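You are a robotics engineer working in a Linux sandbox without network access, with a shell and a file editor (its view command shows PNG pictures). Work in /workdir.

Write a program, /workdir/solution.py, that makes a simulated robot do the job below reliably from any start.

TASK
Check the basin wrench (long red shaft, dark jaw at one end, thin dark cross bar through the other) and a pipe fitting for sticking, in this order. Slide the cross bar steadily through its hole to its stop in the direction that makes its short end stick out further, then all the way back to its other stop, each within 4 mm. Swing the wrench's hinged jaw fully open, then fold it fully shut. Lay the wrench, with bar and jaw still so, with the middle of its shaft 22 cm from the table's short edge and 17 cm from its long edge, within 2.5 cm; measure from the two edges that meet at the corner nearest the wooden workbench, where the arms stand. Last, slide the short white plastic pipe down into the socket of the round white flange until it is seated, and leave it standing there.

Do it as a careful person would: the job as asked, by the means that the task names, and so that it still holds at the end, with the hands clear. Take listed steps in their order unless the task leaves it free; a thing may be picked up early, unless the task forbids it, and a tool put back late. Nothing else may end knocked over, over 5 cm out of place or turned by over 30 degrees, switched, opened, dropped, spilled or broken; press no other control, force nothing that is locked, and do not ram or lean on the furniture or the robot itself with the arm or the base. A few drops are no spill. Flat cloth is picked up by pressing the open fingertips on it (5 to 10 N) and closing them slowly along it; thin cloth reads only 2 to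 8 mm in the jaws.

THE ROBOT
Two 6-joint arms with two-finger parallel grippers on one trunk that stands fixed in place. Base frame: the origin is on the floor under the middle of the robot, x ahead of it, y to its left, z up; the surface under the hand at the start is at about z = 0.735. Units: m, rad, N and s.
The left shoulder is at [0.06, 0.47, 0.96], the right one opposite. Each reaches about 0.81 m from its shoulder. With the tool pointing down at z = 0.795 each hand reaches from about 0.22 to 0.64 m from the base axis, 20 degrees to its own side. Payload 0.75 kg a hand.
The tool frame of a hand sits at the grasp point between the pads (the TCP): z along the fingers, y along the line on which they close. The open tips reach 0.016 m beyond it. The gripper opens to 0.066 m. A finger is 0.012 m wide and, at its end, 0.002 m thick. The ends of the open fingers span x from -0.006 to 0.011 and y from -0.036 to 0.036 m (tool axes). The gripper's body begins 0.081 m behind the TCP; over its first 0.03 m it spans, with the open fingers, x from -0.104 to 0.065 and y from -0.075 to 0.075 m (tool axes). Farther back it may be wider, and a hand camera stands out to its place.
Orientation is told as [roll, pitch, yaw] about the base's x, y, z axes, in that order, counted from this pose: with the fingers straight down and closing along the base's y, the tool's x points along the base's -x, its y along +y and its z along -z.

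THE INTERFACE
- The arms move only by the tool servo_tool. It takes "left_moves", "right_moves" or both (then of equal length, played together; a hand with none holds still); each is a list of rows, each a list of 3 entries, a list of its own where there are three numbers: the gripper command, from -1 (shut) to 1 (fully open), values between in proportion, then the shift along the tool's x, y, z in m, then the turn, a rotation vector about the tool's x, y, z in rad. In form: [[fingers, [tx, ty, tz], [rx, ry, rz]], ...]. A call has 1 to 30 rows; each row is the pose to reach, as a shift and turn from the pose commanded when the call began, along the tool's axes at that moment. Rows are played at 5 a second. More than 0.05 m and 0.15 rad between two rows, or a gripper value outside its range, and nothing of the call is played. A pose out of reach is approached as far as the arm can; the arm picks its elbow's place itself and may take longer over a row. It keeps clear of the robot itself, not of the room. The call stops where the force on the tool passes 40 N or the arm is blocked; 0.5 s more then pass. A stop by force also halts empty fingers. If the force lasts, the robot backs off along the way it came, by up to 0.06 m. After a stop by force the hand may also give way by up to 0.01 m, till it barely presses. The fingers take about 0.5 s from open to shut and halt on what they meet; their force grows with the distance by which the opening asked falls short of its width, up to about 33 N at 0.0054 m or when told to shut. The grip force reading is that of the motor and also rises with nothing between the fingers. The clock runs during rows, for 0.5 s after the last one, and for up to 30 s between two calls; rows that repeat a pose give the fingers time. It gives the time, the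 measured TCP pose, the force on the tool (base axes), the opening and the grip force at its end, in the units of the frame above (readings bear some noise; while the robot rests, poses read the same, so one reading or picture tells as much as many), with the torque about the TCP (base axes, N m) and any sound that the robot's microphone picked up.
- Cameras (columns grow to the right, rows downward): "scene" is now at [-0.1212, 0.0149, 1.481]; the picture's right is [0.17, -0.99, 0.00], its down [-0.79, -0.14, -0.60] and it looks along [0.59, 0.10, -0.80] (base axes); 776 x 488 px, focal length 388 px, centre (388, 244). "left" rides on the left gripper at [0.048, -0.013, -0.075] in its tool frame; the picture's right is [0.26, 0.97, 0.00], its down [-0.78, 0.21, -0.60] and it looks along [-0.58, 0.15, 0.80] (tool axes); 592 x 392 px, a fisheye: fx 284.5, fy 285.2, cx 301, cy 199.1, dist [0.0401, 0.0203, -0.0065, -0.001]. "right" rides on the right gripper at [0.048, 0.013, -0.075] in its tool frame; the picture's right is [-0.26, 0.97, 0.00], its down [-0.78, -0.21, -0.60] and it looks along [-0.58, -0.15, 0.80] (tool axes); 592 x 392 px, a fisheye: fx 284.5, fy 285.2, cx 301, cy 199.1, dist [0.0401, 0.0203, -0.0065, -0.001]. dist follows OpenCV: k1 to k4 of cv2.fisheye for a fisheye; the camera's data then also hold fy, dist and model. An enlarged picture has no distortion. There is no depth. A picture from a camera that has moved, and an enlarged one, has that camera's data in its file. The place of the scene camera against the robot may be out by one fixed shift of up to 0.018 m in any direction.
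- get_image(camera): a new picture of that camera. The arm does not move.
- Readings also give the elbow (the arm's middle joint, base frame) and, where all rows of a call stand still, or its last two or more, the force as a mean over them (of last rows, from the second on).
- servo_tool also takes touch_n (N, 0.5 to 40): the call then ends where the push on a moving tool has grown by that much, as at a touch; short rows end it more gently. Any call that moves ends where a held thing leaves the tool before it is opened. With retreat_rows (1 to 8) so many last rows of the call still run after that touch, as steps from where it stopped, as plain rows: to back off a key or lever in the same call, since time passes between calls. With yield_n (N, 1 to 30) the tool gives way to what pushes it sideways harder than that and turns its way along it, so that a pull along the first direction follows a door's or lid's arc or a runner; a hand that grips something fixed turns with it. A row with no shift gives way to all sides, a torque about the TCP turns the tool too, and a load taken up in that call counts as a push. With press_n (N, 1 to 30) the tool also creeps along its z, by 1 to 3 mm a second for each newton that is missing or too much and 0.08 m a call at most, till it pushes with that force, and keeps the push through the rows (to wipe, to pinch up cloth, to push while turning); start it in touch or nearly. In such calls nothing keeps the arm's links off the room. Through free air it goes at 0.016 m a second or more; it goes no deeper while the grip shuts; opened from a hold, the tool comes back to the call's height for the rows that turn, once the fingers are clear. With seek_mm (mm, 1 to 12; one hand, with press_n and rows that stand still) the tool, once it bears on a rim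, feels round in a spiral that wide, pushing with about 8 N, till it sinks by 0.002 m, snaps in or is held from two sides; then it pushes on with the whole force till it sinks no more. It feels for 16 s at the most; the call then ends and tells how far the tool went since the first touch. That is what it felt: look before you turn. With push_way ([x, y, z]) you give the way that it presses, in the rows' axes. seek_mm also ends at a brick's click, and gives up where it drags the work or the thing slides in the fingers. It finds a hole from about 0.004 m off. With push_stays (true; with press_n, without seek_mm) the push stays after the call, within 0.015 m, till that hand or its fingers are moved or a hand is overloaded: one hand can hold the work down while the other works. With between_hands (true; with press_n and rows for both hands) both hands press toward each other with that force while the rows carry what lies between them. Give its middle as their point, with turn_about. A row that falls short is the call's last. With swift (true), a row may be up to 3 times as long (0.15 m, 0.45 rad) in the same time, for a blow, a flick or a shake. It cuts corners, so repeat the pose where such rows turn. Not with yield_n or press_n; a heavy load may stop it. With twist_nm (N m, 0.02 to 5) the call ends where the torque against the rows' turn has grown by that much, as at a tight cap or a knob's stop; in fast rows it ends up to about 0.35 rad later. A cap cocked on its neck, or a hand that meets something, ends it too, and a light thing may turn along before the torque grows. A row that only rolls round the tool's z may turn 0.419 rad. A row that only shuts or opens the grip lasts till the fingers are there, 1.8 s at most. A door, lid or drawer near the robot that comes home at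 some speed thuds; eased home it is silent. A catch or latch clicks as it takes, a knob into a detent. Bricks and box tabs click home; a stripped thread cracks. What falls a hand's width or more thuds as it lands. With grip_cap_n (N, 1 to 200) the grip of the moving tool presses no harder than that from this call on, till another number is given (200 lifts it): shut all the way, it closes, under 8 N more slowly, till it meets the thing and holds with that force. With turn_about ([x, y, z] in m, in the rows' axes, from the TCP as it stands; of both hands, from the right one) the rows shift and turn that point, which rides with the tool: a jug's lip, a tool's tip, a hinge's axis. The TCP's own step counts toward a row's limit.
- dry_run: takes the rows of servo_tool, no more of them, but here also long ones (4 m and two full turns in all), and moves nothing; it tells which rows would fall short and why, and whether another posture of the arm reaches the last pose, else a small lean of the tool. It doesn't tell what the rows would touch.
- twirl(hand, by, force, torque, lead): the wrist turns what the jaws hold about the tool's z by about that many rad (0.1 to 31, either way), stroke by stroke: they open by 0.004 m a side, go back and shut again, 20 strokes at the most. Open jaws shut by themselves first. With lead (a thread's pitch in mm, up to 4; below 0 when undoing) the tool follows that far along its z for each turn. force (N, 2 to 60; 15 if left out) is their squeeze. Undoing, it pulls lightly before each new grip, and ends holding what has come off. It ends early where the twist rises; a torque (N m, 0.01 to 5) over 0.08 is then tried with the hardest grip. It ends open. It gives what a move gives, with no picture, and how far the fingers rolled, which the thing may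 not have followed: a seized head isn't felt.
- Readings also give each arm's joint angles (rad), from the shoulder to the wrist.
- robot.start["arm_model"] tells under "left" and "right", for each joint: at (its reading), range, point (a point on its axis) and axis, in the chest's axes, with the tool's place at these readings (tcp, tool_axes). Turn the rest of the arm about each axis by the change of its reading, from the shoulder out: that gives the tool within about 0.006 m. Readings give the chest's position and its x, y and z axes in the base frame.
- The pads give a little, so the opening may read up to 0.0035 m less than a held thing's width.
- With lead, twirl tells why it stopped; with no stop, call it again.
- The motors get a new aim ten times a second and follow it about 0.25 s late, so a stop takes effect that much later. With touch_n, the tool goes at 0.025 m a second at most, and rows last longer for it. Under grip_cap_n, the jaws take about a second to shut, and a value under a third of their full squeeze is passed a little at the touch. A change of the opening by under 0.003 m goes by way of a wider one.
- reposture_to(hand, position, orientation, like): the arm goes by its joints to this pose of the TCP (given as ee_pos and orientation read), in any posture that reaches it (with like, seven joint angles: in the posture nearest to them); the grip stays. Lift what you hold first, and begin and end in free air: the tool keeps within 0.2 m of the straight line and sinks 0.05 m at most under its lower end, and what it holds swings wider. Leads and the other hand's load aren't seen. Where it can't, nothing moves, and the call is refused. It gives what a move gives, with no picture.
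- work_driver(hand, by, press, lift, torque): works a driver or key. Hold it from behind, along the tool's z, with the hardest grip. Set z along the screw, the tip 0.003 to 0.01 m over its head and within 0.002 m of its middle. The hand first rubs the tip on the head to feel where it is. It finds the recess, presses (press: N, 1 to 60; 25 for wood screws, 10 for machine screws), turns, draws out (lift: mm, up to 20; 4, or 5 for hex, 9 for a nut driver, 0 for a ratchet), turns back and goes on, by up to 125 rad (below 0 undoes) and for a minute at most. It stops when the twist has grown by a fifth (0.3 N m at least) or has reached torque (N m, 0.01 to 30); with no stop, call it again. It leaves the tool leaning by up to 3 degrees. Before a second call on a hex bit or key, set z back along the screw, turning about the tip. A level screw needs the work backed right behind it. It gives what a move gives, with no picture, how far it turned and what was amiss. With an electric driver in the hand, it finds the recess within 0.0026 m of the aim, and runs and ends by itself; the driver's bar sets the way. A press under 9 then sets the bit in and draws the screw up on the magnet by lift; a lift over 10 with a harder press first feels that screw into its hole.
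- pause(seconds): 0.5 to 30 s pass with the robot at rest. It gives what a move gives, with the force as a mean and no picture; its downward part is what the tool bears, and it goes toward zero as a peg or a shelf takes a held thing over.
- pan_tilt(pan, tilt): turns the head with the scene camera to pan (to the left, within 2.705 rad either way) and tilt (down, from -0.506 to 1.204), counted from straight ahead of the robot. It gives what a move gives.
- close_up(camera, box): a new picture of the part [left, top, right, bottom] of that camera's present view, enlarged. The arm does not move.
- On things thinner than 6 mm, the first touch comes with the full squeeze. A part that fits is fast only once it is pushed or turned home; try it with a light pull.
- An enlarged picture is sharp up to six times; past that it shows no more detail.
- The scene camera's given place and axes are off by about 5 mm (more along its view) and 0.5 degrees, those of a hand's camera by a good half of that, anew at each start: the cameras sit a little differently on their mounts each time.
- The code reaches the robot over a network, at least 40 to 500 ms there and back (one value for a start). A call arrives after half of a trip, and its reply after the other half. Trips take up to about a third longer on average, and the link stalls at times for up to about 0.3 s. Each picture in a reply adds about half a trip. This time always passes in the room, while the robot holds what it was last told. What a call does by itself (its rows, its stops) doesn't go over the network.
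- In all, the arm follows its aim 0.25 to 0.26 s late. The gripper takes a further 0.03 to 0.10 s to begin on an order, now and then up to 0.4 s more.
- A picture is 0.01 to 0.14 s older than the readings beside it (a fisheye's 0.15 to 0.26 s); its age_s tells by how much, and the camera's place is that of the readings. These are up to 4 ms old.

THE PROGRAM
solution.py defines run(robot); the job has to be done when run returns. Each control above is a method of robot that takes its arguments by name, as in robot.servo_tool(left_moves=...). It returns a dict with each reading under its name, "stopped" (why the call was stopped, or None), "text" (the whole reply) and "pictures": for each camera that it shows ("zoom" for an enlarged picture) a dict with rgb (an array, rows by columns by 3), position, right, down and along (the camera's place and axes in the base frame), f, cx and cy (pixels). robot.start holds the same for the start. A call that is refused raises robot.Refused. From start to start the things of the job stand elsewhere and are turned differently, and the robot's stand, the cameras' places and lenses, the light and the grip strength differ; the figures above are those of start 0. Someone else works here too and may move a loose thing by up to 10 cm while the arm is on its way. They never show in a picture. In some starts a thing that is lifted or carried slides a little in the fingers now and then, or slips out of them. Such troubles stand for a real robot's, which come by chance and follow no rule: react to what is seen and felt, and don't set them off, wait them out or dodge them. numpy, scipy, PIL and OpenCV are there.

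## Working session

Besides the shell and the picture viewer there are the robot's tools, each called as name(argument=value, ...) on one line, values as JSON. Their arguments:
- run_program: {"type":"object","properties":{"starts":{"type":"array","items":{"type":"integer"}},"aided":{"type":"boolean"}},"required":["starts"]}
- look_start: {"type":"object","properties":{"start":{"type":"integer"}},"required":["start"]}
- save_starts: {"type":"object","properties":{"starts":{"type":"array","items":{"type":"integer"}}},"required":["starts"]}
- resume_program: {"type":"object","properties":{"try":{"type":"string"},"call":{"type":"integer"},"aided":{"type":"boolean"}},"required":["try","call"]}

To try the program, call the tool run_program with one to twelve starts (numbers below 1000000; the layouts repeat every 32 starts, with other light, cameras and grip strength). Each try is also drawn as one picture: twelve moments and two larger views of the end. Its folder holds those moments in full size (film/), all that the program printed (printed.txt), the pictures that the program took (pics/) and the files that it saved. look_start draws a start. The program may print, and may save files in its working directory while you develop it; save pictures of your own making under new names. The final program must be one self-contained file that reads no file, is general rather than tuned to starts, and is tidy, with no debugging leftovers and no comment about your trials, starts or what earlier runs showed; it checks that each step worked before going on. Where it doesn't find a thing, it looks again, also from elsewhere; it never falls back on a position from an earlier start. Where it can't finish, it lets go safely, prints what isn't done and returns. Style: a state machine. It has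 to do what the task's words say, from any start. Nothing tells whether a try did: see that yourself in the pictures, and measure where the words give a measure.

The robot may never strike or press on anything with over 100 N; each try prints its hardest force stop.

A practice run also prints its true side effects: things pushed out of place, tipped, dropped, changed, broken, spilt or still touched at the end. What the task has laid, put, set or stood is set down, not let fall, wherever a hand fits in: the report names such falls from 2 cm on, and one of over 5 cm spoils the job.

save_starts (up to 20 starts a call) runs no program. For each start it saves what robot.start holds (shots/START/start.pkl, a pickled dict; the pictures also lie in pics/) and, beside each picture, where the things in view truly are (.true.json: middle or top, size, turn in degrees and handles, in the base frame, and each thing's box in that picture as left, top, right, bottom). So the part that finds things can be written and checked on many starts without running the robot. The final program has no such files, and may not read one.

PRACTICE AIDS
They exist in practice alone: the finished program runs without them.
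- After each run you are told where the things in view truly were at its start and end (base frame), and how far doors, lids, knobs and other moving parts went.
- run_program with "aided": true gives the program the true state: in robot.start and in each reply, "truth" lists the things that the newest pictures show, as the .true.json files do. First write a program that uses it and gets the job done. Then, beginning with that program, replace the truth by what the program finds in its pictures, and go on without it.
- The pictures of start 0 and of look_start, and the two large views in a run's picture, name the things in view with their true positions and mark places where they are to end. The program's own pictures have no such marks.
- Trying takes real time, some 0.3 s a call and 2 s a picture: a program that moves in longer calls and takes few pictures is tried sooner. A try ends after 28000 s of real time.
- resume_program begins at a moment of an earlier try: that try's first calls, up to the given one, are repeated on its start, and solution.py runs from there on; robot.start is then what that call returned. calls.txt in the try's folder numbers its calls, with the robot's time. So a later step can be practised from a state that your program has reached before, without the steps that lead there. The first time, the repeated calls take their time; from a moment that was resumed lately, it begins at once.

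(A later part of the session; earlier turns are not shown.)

run_program(starts=[25], aided=true)

```text
start 25: the program ran to its end; ended at 610 s after 274 calls; force stops 0; side effects: none; picture: runs/020_start25/film.png
truly, at the start (base frame, m): wrench cross bar middle [0.267, 0.055, 0.744], slid to 0.008 (shut 0.0, open 0.03); wrench jaw middle [0.486, 0.222, 0.746], turned to 0.2 degrees (shut 0.0, open 60.0); basin wrench middle [0.377, 0.127, 0.745], turned 46.0 degrees; white pipe stub middle [0.403, -0.055, 0.746], turned 77.0 degrees; socket flange middle [0.511, 0.026, 0.751], turned -45.0 degrees; bagged supply tube middle [0.379, 0.251, 0.745], turned 43.0 degrees; large roller wheel middle [0.537, 0.104, 0.747], turned to 0.7 degrees (shut 0.0, open 360.0); rubber eraser block middle [0.552, -0.177, 0.747], turned 35.0 degrees; brad box middle [0.604, 0.317, 0.746], turned 108.0 degrees; square key middle [0.58, -0.175, 0.742], turned -56.0 degrees; carpenter pencil middle [0.604, -0.139, 0.741], turned 27.0 degrees; rubber stopper middle [0.574, -0.202, 0.746], turned 45.0 degrees; midget wrench pouch middle [0.622, 0.021, 0.738], turned 44.0 degrees; steel coupler middle [0.604, -0.177, 0.744], turned 45.0 degrees; rubber washer middle [0.623, -0.156, 0.74], turned 45.0 degrees; large socket middle [0.636, -0.143, 0.748], turned 45.0 degrees
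truly, at the end (base frame, m): wrench cross bar middle [0.382, 0.031, 0.744], slid to 0.0002 (shut 0.0, open 0.03); wrench jaw middle [0.537, 0.261, 0.746], turned to 1.4 degrees (shut 0.0, open 60.0); basin wrench middle [0.468, 0.133, 0.745], turned 67.0 degrees; folding table top [0.778, -0.141, 0.735], turned -45.0 degrees; white pipe stub middle [0.403, -0.055, 0.746], turned 77.0 degrees; socket flange middle [0.511, 0.026, 0.751], turned -45.0 degrees; bagged supply tube middle [0.379, 0.251, 0.745], turned 43.0 degrees
truly, parts that move: wrench cross bar slides from 0 (shut) to 30 (open) mm: 8 at the start, 0.2 to 30 on the way, 0.2 at the end; wrench jaw turns from 0 (shut) to 60 (open) degrees: 0.2 at the start, 0 to 60 on the way, 1.4 at the end; large roller wheel turns from 0 (shut) to 360 (open) degrees: 0.7 at the start, 0.7 to 0.7 on the way, 0.7 at the end; small roller wheel turns from 0 (shut) to 360 (open) degrees: 0.4 at the start, 0.4 to 0.4 on the way, 0.4 at the end
3,-55,746 y77 t0 | F 511,26,751 y-45 t0
   track basin wrench 0.08 [0.53, 0.12, 0.3] [ -11.1   22.8    0.  -165.3   -8.2  -25.9]
   find basin wrench [(0.35, 0.67, [0.463, 0.144]), (0.33, 0.67, [0.463, 0.144]), (0.19, 0.5, [0.448, 0.117]), (0.17, 0.43, [0.432, 0.084]), (0.15, 0.44, [0.424, 0.069])]
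   parts [0.68, 0.93, 0.91] [ 0.1  0.1  0.   1.3  0.4 13.9] slide -0.6 jaw 3.3
   track basin wrench 0.5 [0.66, 0.9, 0.91] [ -0.1  -0.    0.   -0.3   0.1 -13.4]
   parts [0.66, 0.9, 0.91] [0.1 0.1 0.  0.9 0.3 9.8] slide -0.5 jaw 2.6
   track flange 0.69 [0.92, 0.92] [0. 0. 0. 0.]
   track white pipe 0.51 [0.97] [-0. -0.  0. -0.]
== open_jaw W 461,137,745 y63 t0 | 0.0002 | 1.5 | P 403,-55,746 y77 t0 | F 511,26,751 y-45 t0
plan basin wrench 2 0.49 left [24. 39. 96.  0. 22. -0.]
   track basin wrench 0.35 [0.48, 0.0, 0.77] [ -1.3  -1.2   0.    0.9   0.  -33.4]
   parts [0.48, 0.0, 0.77] [ 0.2  0.1  0.   2.  10.   7.5] slide -0.5 jaw 0.8
   down [ 2.8 -0.4  1.6 -2.9 -3.9  4. ]
   held 0.0264 [ 3.1 -0.7  1.6 -3.3 -4.8  3. ] W 461,137,745 y63 t0 | 0.0002 | 1.7 | P 403,-55,746 y77 t0 | F 511,26,751 y-45 t0
   stroke [ 2.4  0.4  1.9  7.9 -1.1 -8.2] 0.0266 W 468,133,745 y67 t0 | 0.0002 | 60.0 | P 403,-55,746 y77 t0 | F 511,26,751 y-45 t0
   track basin wrench 0.04 [0.5, 0.0, 0.16] [ 16.8   3.8   0.  123.1   0.   32. ]
   track basin wrench 0.18 [0.55, 0.0, 0.45] [   4.4  -18.6    0.    95.7    0.  -206.5]
   parts [0.57, 0.0, 0.45] [ 0.8  0.4  0.   6.4 10.  18.8] slide -0.5 jaw 48.0
   track basin wrench 0.18 [0.43, 0.0, 0.39] [ -5.1  -3.3   0.  -23.    0.   52.2]
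   parts [0.43, 0.0, 0.39] [ 0.2  0.2  0.   1.9 10.  13.9] slide -0.5 jaw 63.0
   track basin wrench 0.2 [0.51, 0.0, 0.43] [  -1.1   -1.     0.   -12.6    0.  -162.4]
   parts [0.52, 0.0, 0.44] [ 0.3  0.3  0.   2.6 10.  15.9] slide -0.5 jaw 46.2
Trouble: the wrench is unclear
== recover W 468,133,745 y67 t0 | 0.0002 | 1.4 | P 403,-55,746 y77 t0 | F 511,26,751 y-45 t0
== survey W 468,133,745 y67 t0 | 0.0002 | 1.4 | P 403,-55,746 y77 t0 | F 511,26,751 y-45 t0
   track basin wrench 0.32 [0.64, 0.84, 0.23] [  9.1  18.6   0.   -0.4   0.2 -51.6]
   parts [0.68, 0.84, 0.97] [0.1 0.1 0.  0.9 0.3 9.6] slide -0.5 jaw 2.3
   track flange 0.69 [0.91, 0.92] [-0. -0.  0.  0.]
   track white pipe 0.51 [0.99] [-0.  -0.1  0.   0.3]
== give_up W 468,133,745 y67 t0 | 0.0002 | 1.4 | P 403,-55,746 y77 t0 | F 511,26,751 y-45 t0
Not done: swing the jaw open; fold the jaw shut; lay the wrench at its place; seat the pipe in the flange
```

```bash
cd /workdir && head -62 runs/020_start25/printed.txt | cut -c1-170
```

```text
== set_up W 377,127,745 y46 t0 | 0.008 | 0.2 | P 403,-55,746 y77 t0 | F 511,26,751 y-45 t0
   find basin wrench [(0.33, 0.53, [0.369, 0.131]), (0.31, 0.51, [0.37, 0.132]), (0.12, 0.44, [0.686, 0.198]), (0.09, 0.31, [0.357, 0.12]), (0.09, 0.32, [0.31, 0.071])]
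   parts [0.34, 0.66, 0.82] [ 0.2  0.1  0.   1.4  0.5 15.4] slide -2.2 jaw -1.8
table [ 0.7829 -0.136   0.735  -0.7826] 0.72 lift 0.0162 goal [0.4147 0.0468 0.735 ]
   find flange [(0.67, 0.93, [0.512, 0.033]), (0.23, 0.63, [0.506, 0.033]), (0.22, 0.57, [0.48, 0.353]), (0.19, 0.54, [0.46, 0.357]), (0.19, 0.47, [0.447, 0.349])]
== calibrate W 377,127,745 y46 t0 | 0.008 | 0.2 | P 403,-55,746 y77 t0 | F 511,26,751 y-45 t0
   track basin wrench 0.42 [0.61, 0.69, 0.88] [ 0.   0.   0.  -0.2  0.1 -1.4]
   parts [0.61, 0.69, 0.89] [ 0.1  0.1  0.   0.9  0.3 11.7] slide 7.1 jaw 1.2
   track flange 0.68 [0.92, 0.91] [-0.6 -0.5  0.   0. ]
calibrated left 8 825 True [-0.    0.01  0.48 -0.49  2.03 -4.39] [-0.2  1.2  4.2] [-0.06 -0.05  0.01] 0.19
   track basin wrench 0.42 [0.61, 0.68, 0.88] [ 0.  -0.   0.  -0.1  0.   0.6]
   parts [0.61, 0.69, 0.88] [ 0.1  0.1  0.   0.9  0.3 11.8] slide 7.1 jaw 1.2
   track flange 0.68 [0.92, 0.91] [ 0. -0.  0.  0.]
   track basin wrench 0.33 [0.5, 0.64, 0.62] [ -9.5  -4.5   0.    0.8   0.6 -97.4]
   parts [0.5, 0.64, 0.62] [0.  0.  0.  0.4 0.1 3.6] slide 7.7 jaw -4.3
lined up left basin wrench [ 9.5  4.5  0.  -0.8]
   track basin wrench 0.42 [0.61, 0.7, 0.89] [-0.  -0.   0.  -0.  -0.  -0.1]
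   parts [0.61, 0.7, 0.89] [ 0.1  0.1  0.   0.9  0.3 11.8] slide 7.1 jaw 1.2
   track flange 0.69 [0.92, 0.92] [0. 0. 0. 0.]
calibrated right 8 900 True [ 0.   -0.04 -0.07  0.53  0.31 -0.39] [  6.5   1.  -10.3] [-0.1  -0.24  0.01] 0.15
   track basin wrench 0.42 [0.61, 0.7, 0.89] [ 0.  -0.   0.   0.1 -0.1 -0.1]
   parts [0.61, 0.7, 0.89] [ 0.1  0.1  0.   0.9  0.3 11.8] slide 7.1 jaw 1.2
   track flange 0.68 [0.92, 0.91] [-0. -0.  0.  0.]
   track basin wrench 0.42 [0.57, 0.65, 0.87] [  -1.5   -5.2    0.     1.4   -0.2 -106.2]
   parts [0.57, 0.65, 0.87] [ 0.1  0.1  0.   0.6  0.1 12.4] slide 6.9 jaw -4.9
lined up right basin wrench [ 1.5  5.2  0.  -1.4]
== survey W 377,127,745 y46 t0 | 0.008 | 0.2 | P 403,-55,746 y77 t0 | F 511,26,751 y-45 t0
   track basin wrench 0.42 [0.62, 0.7, 0.88] [-0.  -0.   0.  -0.  -0.   0.8]
   parts [0.62, 0.7, 0.88] [ 0.1  0.1  0.   0.9  0.3 11.7] slide 7.1 jaw 1.3
   track flange 0.69 [0.92, 0.91] [ 0. -0.  0.  0.]
   find white pipe [(0.64, 0.98, [0.403, -0.048]), (0.57, 0.97, [0.403, -0.049]), (0.42, 0.84, [0.402, -0.052]), (0.33, 0.72, [0.406, -0.038]), (0.24, 0.55, [0.397, -0.06
   track white pipe 0.59 [0.98] [-0.1 -1.   0.   3. ]
== slide_bar_out W 377,127,745 y46 t0 | 0.008 | 0.2 | P 403,-55,746 y77 t0 | F 511,26,751 y-45 t0
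plan basin wrench 1 0.1 left [62. 44. 84. -5. 45. 28.]
   track basin wrench 0.36 [0.4, 0.77, 0.5] [  -0.6    0.     0.     4.1    0.5 -259.6]
   parts [0.41, 0.76, 0.0] [  0.1   0.1   0.    1.4   0.2 100. ] slide 7.4 jaw 30.0
   down [ 1.4 -2.1  1.4 -3.8 -8.  -3.3]
   held 0.0087 [ 1.9 -2.9  1.2 -3.8 -8.  -3.3] W 377,127,745 y46 t0 | 0.0085 | 0.2 | P 403,-55,746 y77 t0 | F 511,26,751 y-45 t0
   stroke [ 0.9 -0.7  0.4 -1.8 -0.4  5.8] 0.0087 W 378,125,745 y47 t1 | 0.03 | 0.2 | P 403,-55,746 y77 t0 | F 511,26,751 y-45 t0
   track basin wrench 0.36 [0.47, 0.73, 0.0] [ 1.5 -1.9  0.  16.2 -0.9  0. ]
   parts [0.47, 0.73, 0.0] [  0.1   0.1   0.    1.3   0.2 100. ] slide 29.1 jaw 1.3
== slide_bar_back W 378,125,745 y47 t0 | 0.03 | 0.2 | P 403,-55,746 y77 t0 | F 511,26,751 y-45 t0
plan basin wrench 1 0.1 left [62. 48. 75. -5. 49. 28.]
   track basin wrench 0.36 [0.42, 0.76, 0.0] [-0.3  0.2  0.  -2.3 -0.1  0. ]
   parts [0.42, 0.76, 0.0] [  0.1   0.1   0.    1.3   0.2 100. ] slide 29.0 jaw 1.3
   down [-0.9 -0.  -0.3  0.9  3.7 -6.3]
   held 0.0092 [-0.7  0.1 -0.7  1.6  0.7 -3. ] W 379,126,745 y47 t0 | 0.0298 | 0.0 | P 403,-55,746 y77 t0 | F 511,26,751 y-45 t0
   stroke [  0.2  -0.7   0.2   0.8  -5.4 -13.1] 0.0092 W 377,127,745 y47 t1 | 0.0002 | 0.0 | P 403,-55,746 y77 t0 | F 511,26,751 y-45 t0
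   track basin wrench 0.34 [0.47, 0.55, 0.7] [  -0.7    1.1    0.    -8.9   -5.2 -234.1]
   parts [0.45, 0.71, 0.0] [  0.1   0.1   0.    1.3   0.2 100. ] slide -0.6 jaw 45.0
== open_jaw W 377,127,745 y47 t0 | 0.0002 | 0.0 | P 403,-55,746 y77 t0 | F 511,26,751 y-45 t0
plan basin wrench 2 0.0 left [ 31.  45.  81.  -0.  54. -10.]
   track basin wrench 0.36 [0.45, 0.0, 0.81] [ -0.9  -0.6   0.   -7.9   0.  -33.9]
   parts [0.45, 0.0, 0.81] [ 0.2  0.2  0.   1.8 10.   8. ] slide -0.6 jaw -0.7
   down [ 1.   0.3 -0.4  1.  -6.8  6.5]
   held 0.0265 [ 1.2 -0.3 -0.9 -3.2 -0.7  8.2] W 377,127,745 y46 t0 | 0.0002 | 0.1 | P 403,-55,746 y77 t0 | F 511,26,751 y-45 t0
   stroke [ -1.3   1.1  -0.7   2.4  -5.8 -18.1] 0.0265 W 380,125,745 y49 t0 | 0.0002 | 60.0 | P 403,-55,746 y77 t0 | F 511,26,751 y-45 t0
   track basin wrench 0.09 [0.35, 0.0, 0.36] [ -9.3 -11.3   0.   18.2   0.  -34.7]
   track basin wrench 0.2 [0.42, 0.0, 0.39] [-13.5 -21.3   0.   61.2   0.   88.8]
   parts [0.42, 0.0, 0.39] [ 0.3  0.3  0.   1.8 10.  15. ] slide -0.6 jaw 65.1
   track basin wrench 0.2 [0.57, 0.0, 0.4] [  1.5   2.8   0.  -16.7   0.  -68.3]
   parts [0.57, 0.0, 0.42] [ 0.3  0.3  0.   3.4 10.  14.1] slide -0.6 jaw 40.6
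```

```bash
cd /workdir; ls; wc -l src/*; cat tools/build.sh
```

```text
__pycache__
pics
runs
scratch
shots
solution.py
src
start0
tools
  177 src/a_geo.py
  135 src/b_fit.py
  312 src/c_arm.py
  280 src/d_things.py
  141 src/e_bench.py
  185 src/f_plan.py
  433 src/g_job.py
   35 src/z_dev.py
 1698 total
#!/bin/bash
# usage: build.sh [extra.py]   |   build.sh final
cd /workdir
if [ "$1" = final ]; then cat src/[a-y]_*.py | grep -v '# dev$' > solution.py; else cat src/[a-z]_*.py $1 > solution.py; fi
python3 -m py_compile solution.py
```

```bash
cd /workdir; cat src/g_job.py
```

```text
# ---------------------------------------------------------------- the job

CALIBRATION_VIEWS = [(0.24, 0, 0, 0), (0.24, 0.9, -0.3, 0), (0.26, 1.2, -0.2, -0.35), (0.22, 0.3, -0.5, 0.3), (0.28, -0.3, 0, -0.3),
                     (0.24, -1.0, -0.2, 0.3), (0.22, -0.8, -0.4, 0), (0.26, 0, -0.6, 0)]
SLACK = {SLIDE: 0.0025, ANGLE: np.radians(4)}
OVERSHOOT = {SLIDE: 0.005, ANGLE: np.radians(4)}
GOAL_SLACK = 0.016
FLANGE_LEEWAY = 0.04
PIPE_BOX = (100, 0, 500, 200)
TRIES = 7


class Job:
    """A state machine: each state does a piece of work and returns the next state."""

    def __init__(self, robot):
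        self.robot = robot
        self.arms = [Arm(robot, side) for side in ('left', 'right')]
        self.bench = Bench(robot)
        self.wrench, self.flange, self.pipe = self.bench.things
        self.planner = Planner(self.bench, [])
        self.steps = {self.slide_bar_out: 'slide the cross bar out to its stop',
                      self.slide_bar_back: 'slide the cross bar back to its other stop',
                      self.open_jaw: 'swing the jaw open',
                      self.shut_jaw: 'fold the jaw shut',
                      self.lay_wrench: 'lay the wrench at its place',
                      self.seat_pipe: 'seat the pipe in the flange'}
        self.done = set()
        self.visits = collections.Counter()
        self.out = list(self.arms)
        self.in_hand = None
        self.flange_home = None

    def run(self):
        state = self.set_up
        while state is not None:
            self.visits[state] += 1
            if self.visits[state] > TRIES * (4 if state in (self.survey, self.recover) else 1):
                state = self.give_up
            log('==', state.__name__, report(self.robot))  # dev
            try:
                state = state()
            except (Trouble, self.robot.Refused) as trouble:
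                print('Trouble:', trouble)
                state = self.recover

    def next_step(self):
        return next((step for step in self.steps if step not in self.done), self.check_all)

    # ------------------------------------------------------------ states

    def set_up(self):
        """Finds the table, the wrench and its goal; each try looks another way."""
        bench = self.bench
        self.park()
        bench.find_table((0.0, 0.3, -0.3)[(self.visits[self.set_up] - 1) % 3])
        tiles = bench.tiles()
        if not bench.find(self.wrench, tiles, bench.middles, 0.25):
            raise Trouble('the wrench is not found')
        bench.find_goal(tiles)
        bench.find(self.flange, tiles, bench.middles, 0.25)
        return self.calibrate

    def calibrate(self):
        """Calibrates the arms that reach the work, and lines them up with the scene camera by the things that both see."""
        bench = self.bench
        for arm in self.arms:
            if arm in self.planner.arms or norm((bench.goal - arm.shoulder)[:2]) > 0.7:
                continue
            marks = [(thing, thing.x) for thing in (self.wrench, self.flange) if bench.confirm(thing)]
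            target = (bench.goal + self.wrench.x[:3]) / 2
            poses = [arm.viewpoint(target, *view) for view in CALIBRATION_VIEWS]
            views = [self.look_from(arm, T) for T in poses if T is not None]
            self.park()
            if len(views) < 6 or not arm.calibrate(views):
                raise Trouble('the %s arm could not be calibrated' % arm.side)
            self.line_up(arm, views, [thing for thing, x in marks if bench.confirm(thing) and norm((thing.x - x)[:2]) < 0.003])
            self.planner.arms.append(arm)
        return self.survey

    def survey(self):
        """Finds where everything lies now."""
        bench = self.bench
        self.park()
        tiles = bench.tiles()
        for thing in bench.things:
            if thing is self.pipe and self.pipe_may_stand() and self.pipe_stands():
                continue
            if not bench.confirm(thing) and not (bench.find(thing, tiles, bench.middles, 0.25) and bench.confirm(thing)):
                self.sweep(thing)
        if self.flange_home is None or norm((self.flange.x - self.flange_home)[:2]) > FLANGE_LEEWAY + 0.008:
            self.flange_home = self.flange.x
        bench.map_clutter(tiles)
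        return self.next_step()

    def slide_bar_out(self):
        return self.work(self.slide_bar_out, SLIDE, BAR_TRAVEL, self.planner.sliding, bar_stroke)

    def slide_bar_back(self):
        return self.work(self.slide_bar_back, SLIDE, 0.0, self.planner.sliding, bar_stroke)

    def open_jaw(self):
        return self.work(self.open_jaw, ANGLE, JAW_TRAVEL, self.planner.swinging, jaw_stroke)

    def shut_jaw(self):
        return self.work(self.shut_jaw, ANGLE, 0.0, self.planner.swinging, jaw_stroke)

    def lay_wrench(self):
        """Clears the wrench's place of the pipe and the flange, then carries it there."""
        planner, wrench, flange, pipe = self.planner, self.wrench, self.flange, self.pipe
        _, berth = planner.berth(self.flange_home)
        if berth is None:
            raise Trouble('the wrench cannot be carried to its place')
        log('berth', round(_, 2), ((berth[:2] - self.bench.goal[:2]) * 1000).round(), np.degrees(berth[3]).round())  # dev
        taken = wrench.discs(berth) + [0, 0, 0, 0.006]
        moves = [(wrench, berth)]
        if disc_gap(flange.discs(top=False), taken) < -0.002:
            options = planner.places(flange, self.flange_home, FLANGE_LEEWAY, 0.004, 0)
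            moves.insert(0, (flange, planner.free_place(flange, options, taken, but=(wrench, pipe))[1]))
            taken = np.vstack([taken, flange.discs(moves[0][1])])
        if disc_gap(pipe.discs(top=False), taken) < 0.002:
            moves.insert(0, (pipe, self.pipe_place(taken)[1]))
        for thing, target in moves:
            self.carry(thing, target)
        return self.check_wrench

    def check_wrench(self):
        """Makes sure of the bar, the jaw and the wrench's place."""
        wrench = self.wrench
        for j, step, point in ((SLIDE, self.slide_bar_back, (-0.115, -0.005, 0)), (ANGLE, self.shut_jaw, (0.13, -0.01, 0))):
            self.inspect(wrench, apply(wrench.pose, point), j)
            if wrench.x[j] > SLACK[j]:
                self.done.discard(step)
        self.park()
        if not self.bench.confirm(wrench):
            raise Trouble('the wrench is not where it was laid')
        if self.wrench_lies_right() and self.next_step() == self.lay_wrench:
            self.done.add(self.lay_wrench)
        return self.survey

    def seat_pipe(self):
        planner, pipe = self.planner, self.pipe
        plan = planner.seating_cost()(pipe.x)
        if plan.cost > 2.0:
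            cost, place = self.pipe_place(np.zeros((0, 4)))
            if cost < plan.cost - 0.5:
                self.carry(pipe, place)
                return self.seat_pipe
        self.grasp(plan, self.approach(plan))
        self.insert(plan.arm, inv(plan.hold))
        return self.check_all

    def check_all(self):
        """With the hands clear, makes sure that everything holds."""
        self.park()
        if not self.pipe_stands():
            raise Trouble('the pipe is not seated')
        if not (self.bench.confirm(self.wrench) and self.wrench_lies_right()):
            self.done.discard(self.lay_wrench)
            raise Trouble('the wrench is not at its place')
        print('The job is done.')

    def recover(self):
        self.free_hands()
        if self.bench.goal is None:
            return self.set_up
        return self.survey if self.visits[self.survey] else self.calibrate

    def give_up(self):
        try:
            self.free_hands()
            self.park()
        except (Trouble, self.robot.Refused) as trouble:
            print('Trouble:', trouble)
        print('Not done:', '; '.join(text for step, text in self.steps.items() if step not in self.done) or 'the last check')

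    # ------------------------------------------------------------ looking

    def look_from(self, arm, T):
        self.bring(arm, T)
        return arm.look()

    def line_up(self, arm, views, things):
        """Shifts and turns an arm's frame so that it has these things where the scene camera has them."""
        for thing in things:
            seen = copy.copy(thing)
            if seen.track(views, radius=0.04):
                yaw = thing.x[3] - seen.x[3]
                arm.base = flat_frame(*thing.x[:3], yaw) @ frame(p=-seen.x[:3])
                log('lined up', arm.side, thing.name, ((thing.x - seen.x)[:4] * 1000).round(1))  # dev
                return
        raise Trouble('the %s arm could not be lined up with the scene camera' % arm.side)

    def sweep(self, thing):
        """Looks for a thing with the hands' cameras, all over the table within reach, the nearest places first."""
        bench = self.bench
        targets = [bench.goal + (dx, dy, 0) for dx in (-0.17, 0, 0.17) for dy in np.arange(-2, 3) * 0.17]
        for target in sorted(targets, key=lambda p: norm((p - thing.x[:3])[:2])):
            arm = min(self.planner.arms, key=lambda a: norm(a.shoulder - target))
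            T = arm.viewpoint(target, 0.25) if bench.table.inside(target) > -0.03 else None
            if T is not None and bench.find(thing, [self.look_from(arm, T)], [target], 0.14):
                return
        raise Trouble('the %s is not found' % thing.name)

    def inspect(self, wrench, point, j):
        """Measures the bar or the jaw from close by."""
        options = [(arm.cost([T]) + (arm not in self.out), arm, T) for arm in self.planner.arms for yaw in (0, 0.7, -0.7)
                   for T in [arm.viewpoint(point, 0.19, yaw)] if T is not None]
        for _, arm, T in sorted(options, key=first_of)[:3]:
            if wrench.track([self.look_from(arm, T)]) and wrench.seen[j]:
                return
        raise Trouble('the wrench is unclear')

    def wrench_lies_right(self):
        log('off goal', ((self.wrench.x[:2] - self.bench.goal[:2]) * 1000).round(1))  # dev
        return norm(self.wrench.x[:2] - self.bench.goal[:2]) < GOAL_SLACK

    def pipe_may_stand(self):
        return self.visits[self.seat_pipe] > 0

    def pipe_stands(self):
        """Tells, and keeps in mind, whether the scene camera shows the pipe seated."""
        flange = self.flange
        view = self.bench.look(flange.x, 0.14)
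        self.done.discard(self.seat_pipe)
        for dx, dy in itertools.product((0, -0.006, 0.006), repeat=2):
            fit = Fit([view], STANDING, standing_poses, np.r_[flange.x[:2] + (dx, dy), 0, 0, 0], STANDING_SPREAD, flange.reaches)
            log('   stands', (fit.x * 1000).round(1), [round(float(fit.support(b)), 2) for b in range(3)])  # dev
            if fit.support(0) > 0.5 and fit.support(2) > 0.6 and abs(fit.x[2]) < 0.003:
                self.done.add(self.seat_pipe)
                self.pipe.x = np.r_[fit.x[:2], self.pipe.x[2:]]
                return True
        return False

    # ------------------------------------------------------------ moving

    def bring(self, arm, T):
        """Takes an empty hand to a pose, with the other arm out of the way."""
        self.park(but=arm)
        far = arm not in self.out
        self.out = [arm]
        arm.travel(T, 0.22 if far else 0.14 if self.pipe_may_stand() else 0.07)

    def park(self, but=None):
        for arm in [arm for arm in self.out if arm is not but]:
            arm.travel(frame(DOWN, (0.3, np.sign(arm.shoulder[1]) * 0.55, 1.05)), 0.25)
            self.out.remove(arm)

    def approach(self, plan):
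        """Hovers over a grip till the hand's camera shows that the thing lies still under it. Gives the grip's pose."""
        if plan.arm is None:
            raise Trouble('no hand can take a grip that is needed')
        arm, thing = plan.arm, plan.thing
        T = thing.poses(thing.x)[plan.part] @ plan.hold
        log('plan', thing.name, plan.part, round(plan.cost, 2), arm.side, np.degrees(arm.joint_path([T])[0]).round())  # dev
        self.planner.tried.append((arm, T))
        for _ in range(5):
            if not thing.track([self.look_from(arm, raised(T, HOVER))]):
                thing.misses.append(thing.x)
                raise Trouble('the %s is not where it was' % thing.name)
            last, T = T, thing.poses(thing.x)[plan.part] @ plan.hold
            if norm(gap(last, T)[:3]) < 0.005:
                return T
        raise Trouble('the %s does not lie still' % thing.name)

    def grasp(self, plan, T):
        arm = plan.arm
        arm.grip(plan.grip.opening)
        arm.go(raised(T, 0.026), within=0.001)
        arm.go(T, 0.005, free=False)
        log('   down', (gap(T, arm.pose) * 1000).round(1))  # dev
        if arm.pose[2, 3] - T[2, 3] > 0.003:
            raise Trouble('the fingers came down on something')
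        arm.grip(0)
        log('   held', arm.width, (gap(T, arm.pose) * 1000).round(1), report(self.robot))  # dev
        if abs(arm.width - plan.grip.width) > 0.004:
            raise Trouble('the fingers missed the %s' % plan.thing.name)
        self.in_hand = plan, T

    def let_go(self, arm, opening, way=Z):
        arm.grip(opening)
        self.in_hand = None
        arm.go(shifted(arm.pose, way * HOVER), 0.012)
        arm.grip(OPEN)

    def work(self, step, j, end, plan_for, stroke):
        """Moves the bar or the jaw against a stop in one even stroke, and sees whether it got there."""
        wrench = self.wrench
        beyond = end + OVERSHOOT[j] * (1 if end else -1)
        plan = plan_for(wrench.x, beyond)
        if plan.cost > 1.8 and self.find_room(plan.cost, lambda x: plan_for(x, beyond).cost):
            return step
        T = self.approach(plan)
        if not (wrench.seen[j] and abs(wrench.x[j] - end) < SLACK[j]):
            self.grasp(plan, T)
            self.in_hand = None
            plan.arm.follow(stroke(wrench.x, T, beyond), free=False)
            log('   stroke', (gap(stroke(wrench.x, T, beyond)[-1], plan.arm.pose) * 1000).round(1), plan.arm.width, report(self.robot))  # dev
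            wrench.x[j] = end
            self.let_go(plan.arm, plan.grip.opening)
            if not (wrench.track([plan.arm.look()]) and wrench.seen[j]):
                self.inspect(wrench, T[:3, 3], j)
        if abs(wrench.x[j] - end) < SLACK[j]:
            self.done.add(step)
            self.planner.tried.clear()
        return self.next_step()

    def find_room(self, cost_here, cost_at):
        """Carries the wrench to where it is easier to work on, well off its goal. Tells whether there was such a place."""
        wrench, planner = self.wrench, self.planner
        options = [x for x in planner.places(wrench, wrench.x, 0.2, 0.02, 0.7) if norm(x[:2] - self.bench.goal[:2]) > 0.045]
        cost, place = planner.free_place(wrench, options, np.zeros((0, 4)), cost_at, lambda x: 0.5 * planner.swinging(x, JAW_TRAVEL).cost)
        log('room', round(cost_here, 2), round(cost, 2), place)  # dev
        if cost > cost_here - 0.2:
            return False
        self.carry(wrench, place)
        return True

    def pipe_place(self, avoid):
        seating = self.planner.seating_cost()
        options = self.planner.places(self.pipe, self.pipe.x, 0.26, 0.02, 1.5)
        return self.planner.free_place(self.pipe, options, avoid, lambda x: seating(x).cost)

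    def carry(self, thing, target):
        """Carries a thing low over the table and sets it down."""
        if target is None:
            raise Trouble('there is no place for the %s' % thing.name)
        plan = self.planner.carrying(thing, target)
        arm, T = plan.arm, self.approach(plan)
        E = flat_frame(*target[:4]) @ plan.hold
        way = np.vstack([thing.discs(x, top=False) for x in np.linspace(thing.x, target, 12)]) + [0, 0, LIFT - 0.004, 0]
        lift = LIFT if self.bench.crowding(way, thing) < 1.0 else BOSS_TOP + LIFT
        self.grasp(plan, T)
        arm.follow(between(T, raised(T, lift), 0.004) + between(raised(T, lift), raised(E, lift), 0.01, 0.05))
        self.in_hand = plan, E
        arm.go(raised(E, lift), within=0.002)
        log('   carried', lift, arm.width, report(self.robot))  # dev
        arm.go(raised(E, -0.001), 0.003, free=False)
        log('   set', (gap(E, arm.pose) * 1000).round(1), report(self.robot))  # dev
        self.let_go(arm, plan.grip.opening)
        thing.x = np.r_[target[:4], thing.x[4:]]
        if not thing.track([arm.look()]):
            raise Trouble('the %s is not where it was set down' % thing.name)

    def insert(self, arm, G):
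        """Stands the held pipe (at the pose G in the tool's frame) over the socket, lines it up by sight and slides it in."""
        flange = self.flange
        _, T = self.planner.seat(arm, inv(G))
        G = held_frame(G, T)
        arm.go(raised(arm.pose, 0.035), 0.007)
        arm.travel(raised(T, 0.05), 0.045, apply(G, Pipe.bodies[0][0][0]))
        for height in (0.012, 0.003, 0.003):
            view = arm.look(PIPE_BOX)
            G = self.sight_pipe(arm, view, G)
            socket = self.sight_socket(arm, view, G)
            log('   off', ((apply(arm.pose @ G, X * PIPE_LENGTH / 2) - socket - Z * BOSS_TOP) * 1000).round(1), report(self.robot))  # dev
            keep(view, G=G, tool=arm.pose, socket=socket)  # dev
            arm.go(plumb(arm.pose, G, socket + Z * (BOSS_TOP + height)), 0.005, within=0.0005)
        T = arm.pose
        log('   CALL', self.robot.n)  # dev
        arm.go(raised(T, -0.009), 0.0015, free=False)
        log('   entering', (gap(T, arm.pose) * 1000).round(1), report(self.robot))  # dev
        if T[2, 3] - arm.pose[2, 3] < 0.006:
            raise Trouble('the pipe missed the socket')
        arm.go(raised(T, PLATE_TOP - BOSS_TOP - 0.006), 0.002, free=False)
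        log('   in', (gap(T, arm.pose) * 1000).round(1), report(self.robot))  # dev
        keep(arm.look(PIPE_BOX), G=G, tool=arm.pose, socket=socket)  # dev
        self.let_go(arm, 0.045, -arm.pose[:3, 2])
        arm.go(raised(arm.pose, 0.07))

    def sight_pipe(self, arm, view, G):
        """The held pipe's pose in the tool's frame."""
        view = copy.copy(view)
        view.pose = arm.mount

        def poses(x):
            return [G @ frame(turn([0, x[3], x[4]]), x[:3])]

        fits = [Fit([view], Pipe.bodies, poses, [along, 0, 0, tilt, 0], [0.006, 0.0006, 0.001, 0.03, 0.01], (0.004, 0.002, 0.001, 0.0005))
                for along in (0, -0.008, 0.008, -0.016, 0.016) for tilt in (0, -0.1, 0.1)]
        fit = max(fits, key=lambda f: f.support() - 0.03 * (f is not fits[0]))
        log('   pipe', (fit.x * 1000).round(1), round(float(fit.support()), 2))  # dev
        if fit.support() < 0.6:
            raise Trouble('the pipe is not in the fingers as it should be')
        return poses(fit.x)[0]

    def sight_socket(self, arm, view, G):
        """The flange's origin."""
        flange = self.flange
        bodies = flange.bodies + [Pipe.bodies[0][:1]]
        fits = [Fit([view], bodies, lambda x: flange.poses(x) + [view.pose @ inv(arm.mount) @ G], flange.x + (dx, dy, 0, 0),
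                    (0.005, 0.005, 0.001, 0), (0.004, 0.002, 0.001, 0.0005)) for dx, dy in itertools.product((0, -0.006, 0.006), repeat=2)]
        fit = max(fits, key=lambda f: f.support(1))
        log('   socket', ((fit.x - flange.x) * 1000).round(1), [round(float(fit.support(b)), 2) for b in range(2)])  # dev
        if fit.support(1) < 0.6:
            raise Trouble('the flange is not where it was')
        flange.x = np.r_[fit.x[:2], flange.x[2:]]
        return fit.x[:3]

    def free_hands(self):
        """Sets down what a hand holds, opens the fingers and lifts them clear."""
        held, self.in_hand = self.in_hand, None
        if held is not None and held[0].arm.width > held[0].grip.width - 0.004:
            plan, T = held
            arm = plan.arm
            load = apply(inv(plan.hold), np.vstack([part[0] for part in plan.thing.bodies[0]]))
            if norm(gap(arm.pose, T)[3:]) > 0.8:
                arm.go(raised(arm.pose, 0.04), 0.005)
                arm.travel(raised(T, 0.03), 0.045, load)
            arm.go(raised(T, max(0.0, arm.pose[2, 3] - T[2, 3])), 0.01)
            arm.go(T, 0.003, free=False)
        for arm in self.out:
            if arm.fingers < 1:
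                self.let_go(arm, max(arm.width + 0.015, 0.03))


def held_frame(G, T):
    """The held pipe's pose in the tool's frame, with +x toward the end that is down at the tool's pose T, and y along the tool's."""
    axis = G[:3, 0] * -np.sign((T @ G)[2, 0])
    return frame(np.array([axis, Y, np.cross(axis, Y)]).T, G[:3, 3])


def plumb(T, G, end):
    """The tool's pose near T at which the held pipe hangs straight down with its lower end at a point."""
    P = T @ G
    T = frame(turn(np.cross(P[:3, 0], -Z)) @ T[:3, :3], T[:3, 3])
    return shifted(T, end - apply(T @ G, X * PIPE_LENGTH / 2))


def run(robot):
    robot = Spy(robot)  # dev
    Job(robot).run()
    save_kept()  # dev
```

```bash
cd /workdir; cat src/f_plan.py src/z_dev.py
```

```text
# ---------------------------------------------------------------- choosing grips and places

HOVER, LIFT = 0.055, 0.012
TIP_FLOOR = TABLE + 0.0025
HAND_DISCS = np.array([(x, y, -0.081) for x in np.linspace(-0.094, 0.055, 5) for y in np.linspace(-0.065, 0.065, 5)])

Grip = collections.namedtuple('Grip', 'point closing opening width floor leans rolls')
Plan = collections.namedtuple('Plan', 'cost arm thing part grip hold')
NO_PLAN = Plan(np.inf, *[None] * 5)

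BAR_GRIPS = [Grip((-0.1206, -0.023, -0.001), 0.1, 0.030, 0.0089, TIP_FLOOR, (0, -0.15, 0.15), (0, -0.12, 0.12))]
JAW_GRIPS = [Grip((-0.001, -0.028, 0), 0, 0.044, 0.026, TIP_FLOOR + 0.001, (0, -0.2, 0.2, -0.4, 0.4), (0, -0.15, 0.15))]
SHAFT_GRIPS = [Grip((x, 0, 0), np.pi / 2, 0.030, 0.016, TIP_FLOOR - 0.0005, (0, -0.25, 0.25, -0.45, 0.45), (0, -0.15, 0.15))
               for x in (0, -0.02, 0.02)]
BOSS_GRIPS = [Grip((0, 0, 0.022), closing, 0.05, 0.031, TABLE + 0.011, (0, -0.3, 0.3, -0.55, 0.55), (0,))
              for closing in np.arange(0, 3.1, np.pi / 6)]
PIPE_GRIPS = [Grip((0, 0, 0), np.pi / 2, 0.042, 0.0195, TIP_FLOOR - 0.0005, (0, -0.25, 0.25, -0.5, 0.5), (0, -0.15, 0.15))]
SEATING_GRIPS = [PIPE_GRIPS[0]._replace(point=(x, 0, 0), leans=(-0.35, -0.55)) for x in (-0.008, 0.008)]
CARRYING_GRIPS = {Wrench: SHAFT_GRIPS, Flange: BOSS_GRIPS, Pipe: PIPE_GRIPS}


def pinch(point, closing, lean, roll, grip):
    """The tool's pose with the point between the fingers and their lowest corner at the grip's floor."""
    R = turn(Z * (closing - np.pi / 2)) @ turn(X * roll) @ turn(Y * lean) @ DOWN
    lowest = min(R[2] @ [x, y * grip.opening / 2, 0] for x in (-0.005, 0.005) for y in (-1, 1))
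    depth = (point[2] + lowest - grip.floor) / -R[2, 2]
    return frame(R, point - R @ [0.004, 0, TIP - depth])


def pinches(part, grip):
    """The ways to take a grip of a part that lies at this pose, each with a cost for its slant."""
    point = apply(part, grip.point)
    for flip, lean, roll in itertools.product((0, np.pi), grip.leans, grip.rolls):
        yield 0.6 * abs(lean) + 2.5 * abs(roll), pinch(point, yaw_of(part) + grip.closing + flip, lean, roll, grip)


def hand_discs(T, opening):
    """The room that the open fingers and the hand's body take."""
    fingers = [(0.003, side * (opening / 2 + out), z, radius) for side in (-1, 1)
               for out, z, radius in ((0.001, TIP, 0.005), (0.003, TIP - 0.008, 0.007), (0.006, TIP - 0.02, 0.01))]
    discs = np.vstack([fingers, np.c_[HAND_DISCS, np.full(len(HAND_DISCS), 0.012)]])
    return np.c_[apply(T, discs[:, :3]), discs[:, 3]]


def raised(T, height):
    return shifted(T, Z * height)


def bar_stroke(x, T, slide):
    return between(T, shifted(T, turn(Z * x[3]) @ Y * (x[4] - slide)), 0.0018)


def jaw_stroke(x, T, angle):
    pivot = apply(flat_frame(*x[:4]), JAW_PIVOT)
    return [swung(T, pivot, Z * a) for a in np.linspace(0, angle - x[5], int(abs(angle - x[5]) / 0.05) + 2)[1:]]


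def upright(place, azimuth):
    """The pose of the pipe with its +x end down at a place."""
    R = turn(Z * azimuth)
    return frame(np.array([-Z, R @ Y, R @ X]).T, place + Z * PIPE_LENGTH / 2)


def cheapest(options, rough, *finer, most=250):
    """The option with the least sum of costs, and that sum. The finer costs are reckoned only while an option may still win."""
    best, least = None, np.inf
    for cost, option in sorted(((rough(option), option) for option in options), key=first_of)[:most]:
        for more in finer:
            if cost < least - 0.05:
                cost += more(option)
            else:
                break
        else:
            if cost < least:
                best, least = option, cost
    return least, best


class Planner:
    """Weighs arms, grips and places. A cost under 1 is easy; over 2, something is in the way or hard to reach."""

    def __init__(self, bench, arms):
        self.bench, self.arms = bench, arms
        self.tried = []

    def grudge(self, arm, T):
        return sum(other is arm and norm(gap(T, F) * [10, 10, 10, 1, 1, 1]) < 0.2 for other, F in self.tried) * 0.6

    def plan(self, thing, x, body, grips, motion, afterwards=None):
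        """The best arm and grip for a motion, which gives the tool's poses that follow the pose of the grip."""
        part = thing.poses(x)[body]

        def reach(option):
            arm, grip, _, T = option
            poses = motion(T)
            return arm.cost([raised(T, HOVER), T] + poses + [raised(poses[-1], HOVER)]) + self.grudge(arm, T)

        def room(option):
            _, grip, _, T = option
            return self.bench.crowding(np.vstack([hand_discs(P, grip.opening) for P in [T] + motion(T)]), thing)

        def rest(option):
            return afterwards(option[0], inv(part) @ option[3]) if afterwards else 0.0

        options = [(arm, grip, slant + 0.03 * k, T) for k, grip in enumerate(grips) for slant, T in pinches(part, grip) for arm in self.arms]
        cost, option = cheapest(options, lambda option: option[2], reach, room, rest)
        if option is None:
            return NO_PLAN
        arm, grip, _, T = option
        return Plan(cost, arm, thing, body, grip, inv(part) @ T)

    def sliding(self, x, slide):
        wrench = self.bench.wrench
        plan = self.plan(wrench, x, 1, BAR_GRIPS, lambda T: bar_stroke(x, T, slide)[-1:])
        swept = wrench.discs(np.r_[x[:4], slide, x[5]], top=False)[len(wrench.room[0]):-len(wrench.room[2])]
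        return plan._replace(cost=plan.cost + 0.5 * self.bench.crowding(swept, wrench))

    def swinging(self, x, angle):
        return self.plan(self.bench.wrench, x, 2, JAW_GRIPS, lambda T: jaw_stroke(x, T, angle)[::-6][::-1])

    def carrying(self, thing, target):
        move = flat_frame(*target[:4]) @ inv(thing.pose)
        return self.plan(thing, thing.x, 0, CARRYING_GRIPS[type(thing)], lambda T: between(T, move @ T, 0.15, 0.8))

    def seat(self, arm, hold):
        """The cost and the tool's pose for seating the pipe, with the tool at this pose in the pipe's frame."""
        bench = self.bench
        down = np.eye(4) if hold[0, 2] > 0 else flat_frame(0, 0, 0, np.pi)
        poses = [upright(bench.flange.x[:3] + Z * PLATE_TOP, a) @ down @ hold for a in np.arange(-np.pi, np.pi, 0.17)]
        return cheapest(poses, lambda T: abs(wrap(np.arctan2(T[1, 2], T[0, 2]) - arm.azimuth(T[:3, 3]))) * 0.2,
                        lambda T: arm.cost([raised(T, HOVER), T, T @ frame(p=-Z * 0.04)]),
                        lambda T: bench.crowding(hand_discs(T, 0.03), bench.pipe), most=16)

    def seating_cost(self):
        """A function that gives the plan for seating the pipe from a place."""
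        known = {}

        def afterwards(arm, hold):
            key = arm.side, round(abs(hold[0, 2]), 2), round(hold[0, 3] * np.sign(hold[0, 2]), 2)
            if key not in known:
                known[key] = self.seat(arm, hold)[0]
            return known[key]

        return lambda x: self.plan(self.bench.pipe, x, 0, SEATING_GRIPS, lambda T: [T], afterwards)

    def places(self, thing, middle, radius, step, swing):
        s = np.arange(-(radius // step), radius // step + 1) * step
        turns = np.arange(-(swing // 0.2), swing // 0.2 + 1) * 0.2
        return [np.r_[middle[:2] + (dx, dy), thing.x[2], thing.x[3] + a, thing.x[4:]]
                for dx, dy, a in itertools.product(s, s, turns) if np.hypot(dx, dy) <= radius]

    def effort(self, thing, x):
        return 2 * norm((x - thing.x)[:2]) + 0.2 * abs(x[3] - thing.x[3])

    def free_place(self, thing, options, avoid, *finer, but=()):
        """The cost and the best of these places to carry a thing to, clear of all else and of the discs to avoid."""
        bench = self.bench

        def rough(x):
            discs = thing.discs(x, top=False)
            return self.effort(thing, x) + bench.exposure(discs) + bench.crowding(discs, thing, *but) + nearness(disc_gap(discs, avoid))

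        return cheapest(options, rough, *finer, lambda x: self.carrying(thing, x).cost)

    def berth(self, flange_home):
        """How the wrench is to lie at the goal. Being in the way counts against the pipe's and the flange's present places."""
        bench = self.bench
        wrench, pipe, flange = bench.wrench, bench.pipe, bench.flange

        def rough(x):
            discs = wrench.discs(x, top=False)
            in_way = disc_gap(discs, flange.discs())
            shift = max(0.0, 0.008 - disc_gap(discs, flange.discs(flange_home)))
            return (self.effort(wrench, x) + (norm(x[:2] - bench.goal[:2]) / 0.012) ** 2 + bench.exposure(discs)
                    + nearness(bench.clutter_gap(discs)) + min(1.0, nearness(disc_gap(discs, pipe.discs()) - 0.006))
                    + min(nearness(in_way - 0.002), 1 + (shift / 0.028) ** 4))

        def reach(x):
            move = flat_frame(*x[:4]) @ inv(wrench.pose)
            ways = [(slant, T, arm) for slant, T in pinches(wrench.pose, SHAFT_GRIPS[0]) for arm in self.arms]
            return cheapest(ways, first_of, lambda way: way[2].cost([way[1], move @ way[1]]))[0]

        return cheapest(self.places(wrench, bench.goal, 0.0121, 0.004, 1.3), rough, reach)


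import pickle
np.set_printoptions(suppress=True, linewidth=200)
def log(*a): print(*a)
def truth(reply, name):
    for t in reply.get('truth', []):
        if t['name'] == name: return t
class Spy:
    def __init__(s, robot): s.r = robot; s.start = robot.start; s.Refused = robot.Refused; s.n = 0; s.last = robot.start; s.f = open('trace.txt', 'w')
    def __getattr__(s, name):
        def call(**kw):
            r = getattr(s.r, name)(**kw); s.n += 1; s.last = r
            side = 'left' if 'left_moves' in kw or kw.get('hand') == 'left' else 'right'
            opts = {k: (np.degrees(v).round().astype(int).tolist() if k == 'like' else v) for k, v in kw.items() if not k.endswith('_moves') and k not in ('position', 'orientation')}
            extra = [l for l in r['text'].split('\n') if not l.startswith(('t:', 'left_', 'right_', 'chest', 'head', 'left joints', 'right joints'))]
            s.f.write(f"{s.n} {name} {opts} t={r.get('t')} " + (f"{side} p={r[side+'_ee_pos']} o={r[side+'_orientation']} F={r[side+'_force']} T={r[side+'_ft_torque']} w={r[side+'_grip_width']} g={r[side+'_grasp_force']} " if 'left_ee_pos' in r else '') + ' | '.join(extra)[:400] + '\n'); s.f.flush()
            return r
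        return call
def state(reply):
    w, b, j = (truth(reply, n) for n in ('basin wrench', 'wrench cross bar', 'wrench jaw'))
    return f"W {w and (w['centre'], w['yaw'], w['tilt'])} bar {b and b['now']} jaw {j and j['now']}"

SEEN = {}
KEPT = []
def report(robot):
    for t in robot.last.get('truth', []): SEEN[t['name']] = t
    if not SEEN: return ''
    now = {t['name'] for t in robot.last.get('truth', [])}
    def g(n, f): return (f(SEEN[n]) + ('' if n in now else '?')) if n in SEEN else '-'
    pose = lambda t: '%d,%d,%d y%d t%d' % (*[round(c * 1000) for c in t['centre']], t['yaw'], t['tilt'])
    return ' | '.join(['W ' + g('basin wrench', pose), g('wrench cross bar', lambda t: str(t['now'])), g('wrench jaw', lambda t: str(t['now'])),
                       'P ' + g('white pipe stub', pose), 'F ' + g('socket flange', pose)])
def keep(view, **kw):
    KEPT.append({**view.__dict__, 'features': None, **kw})
def save_kept():
    pickle.dump({'views': KEPT}, open('log.pkl', 'wb'))
```

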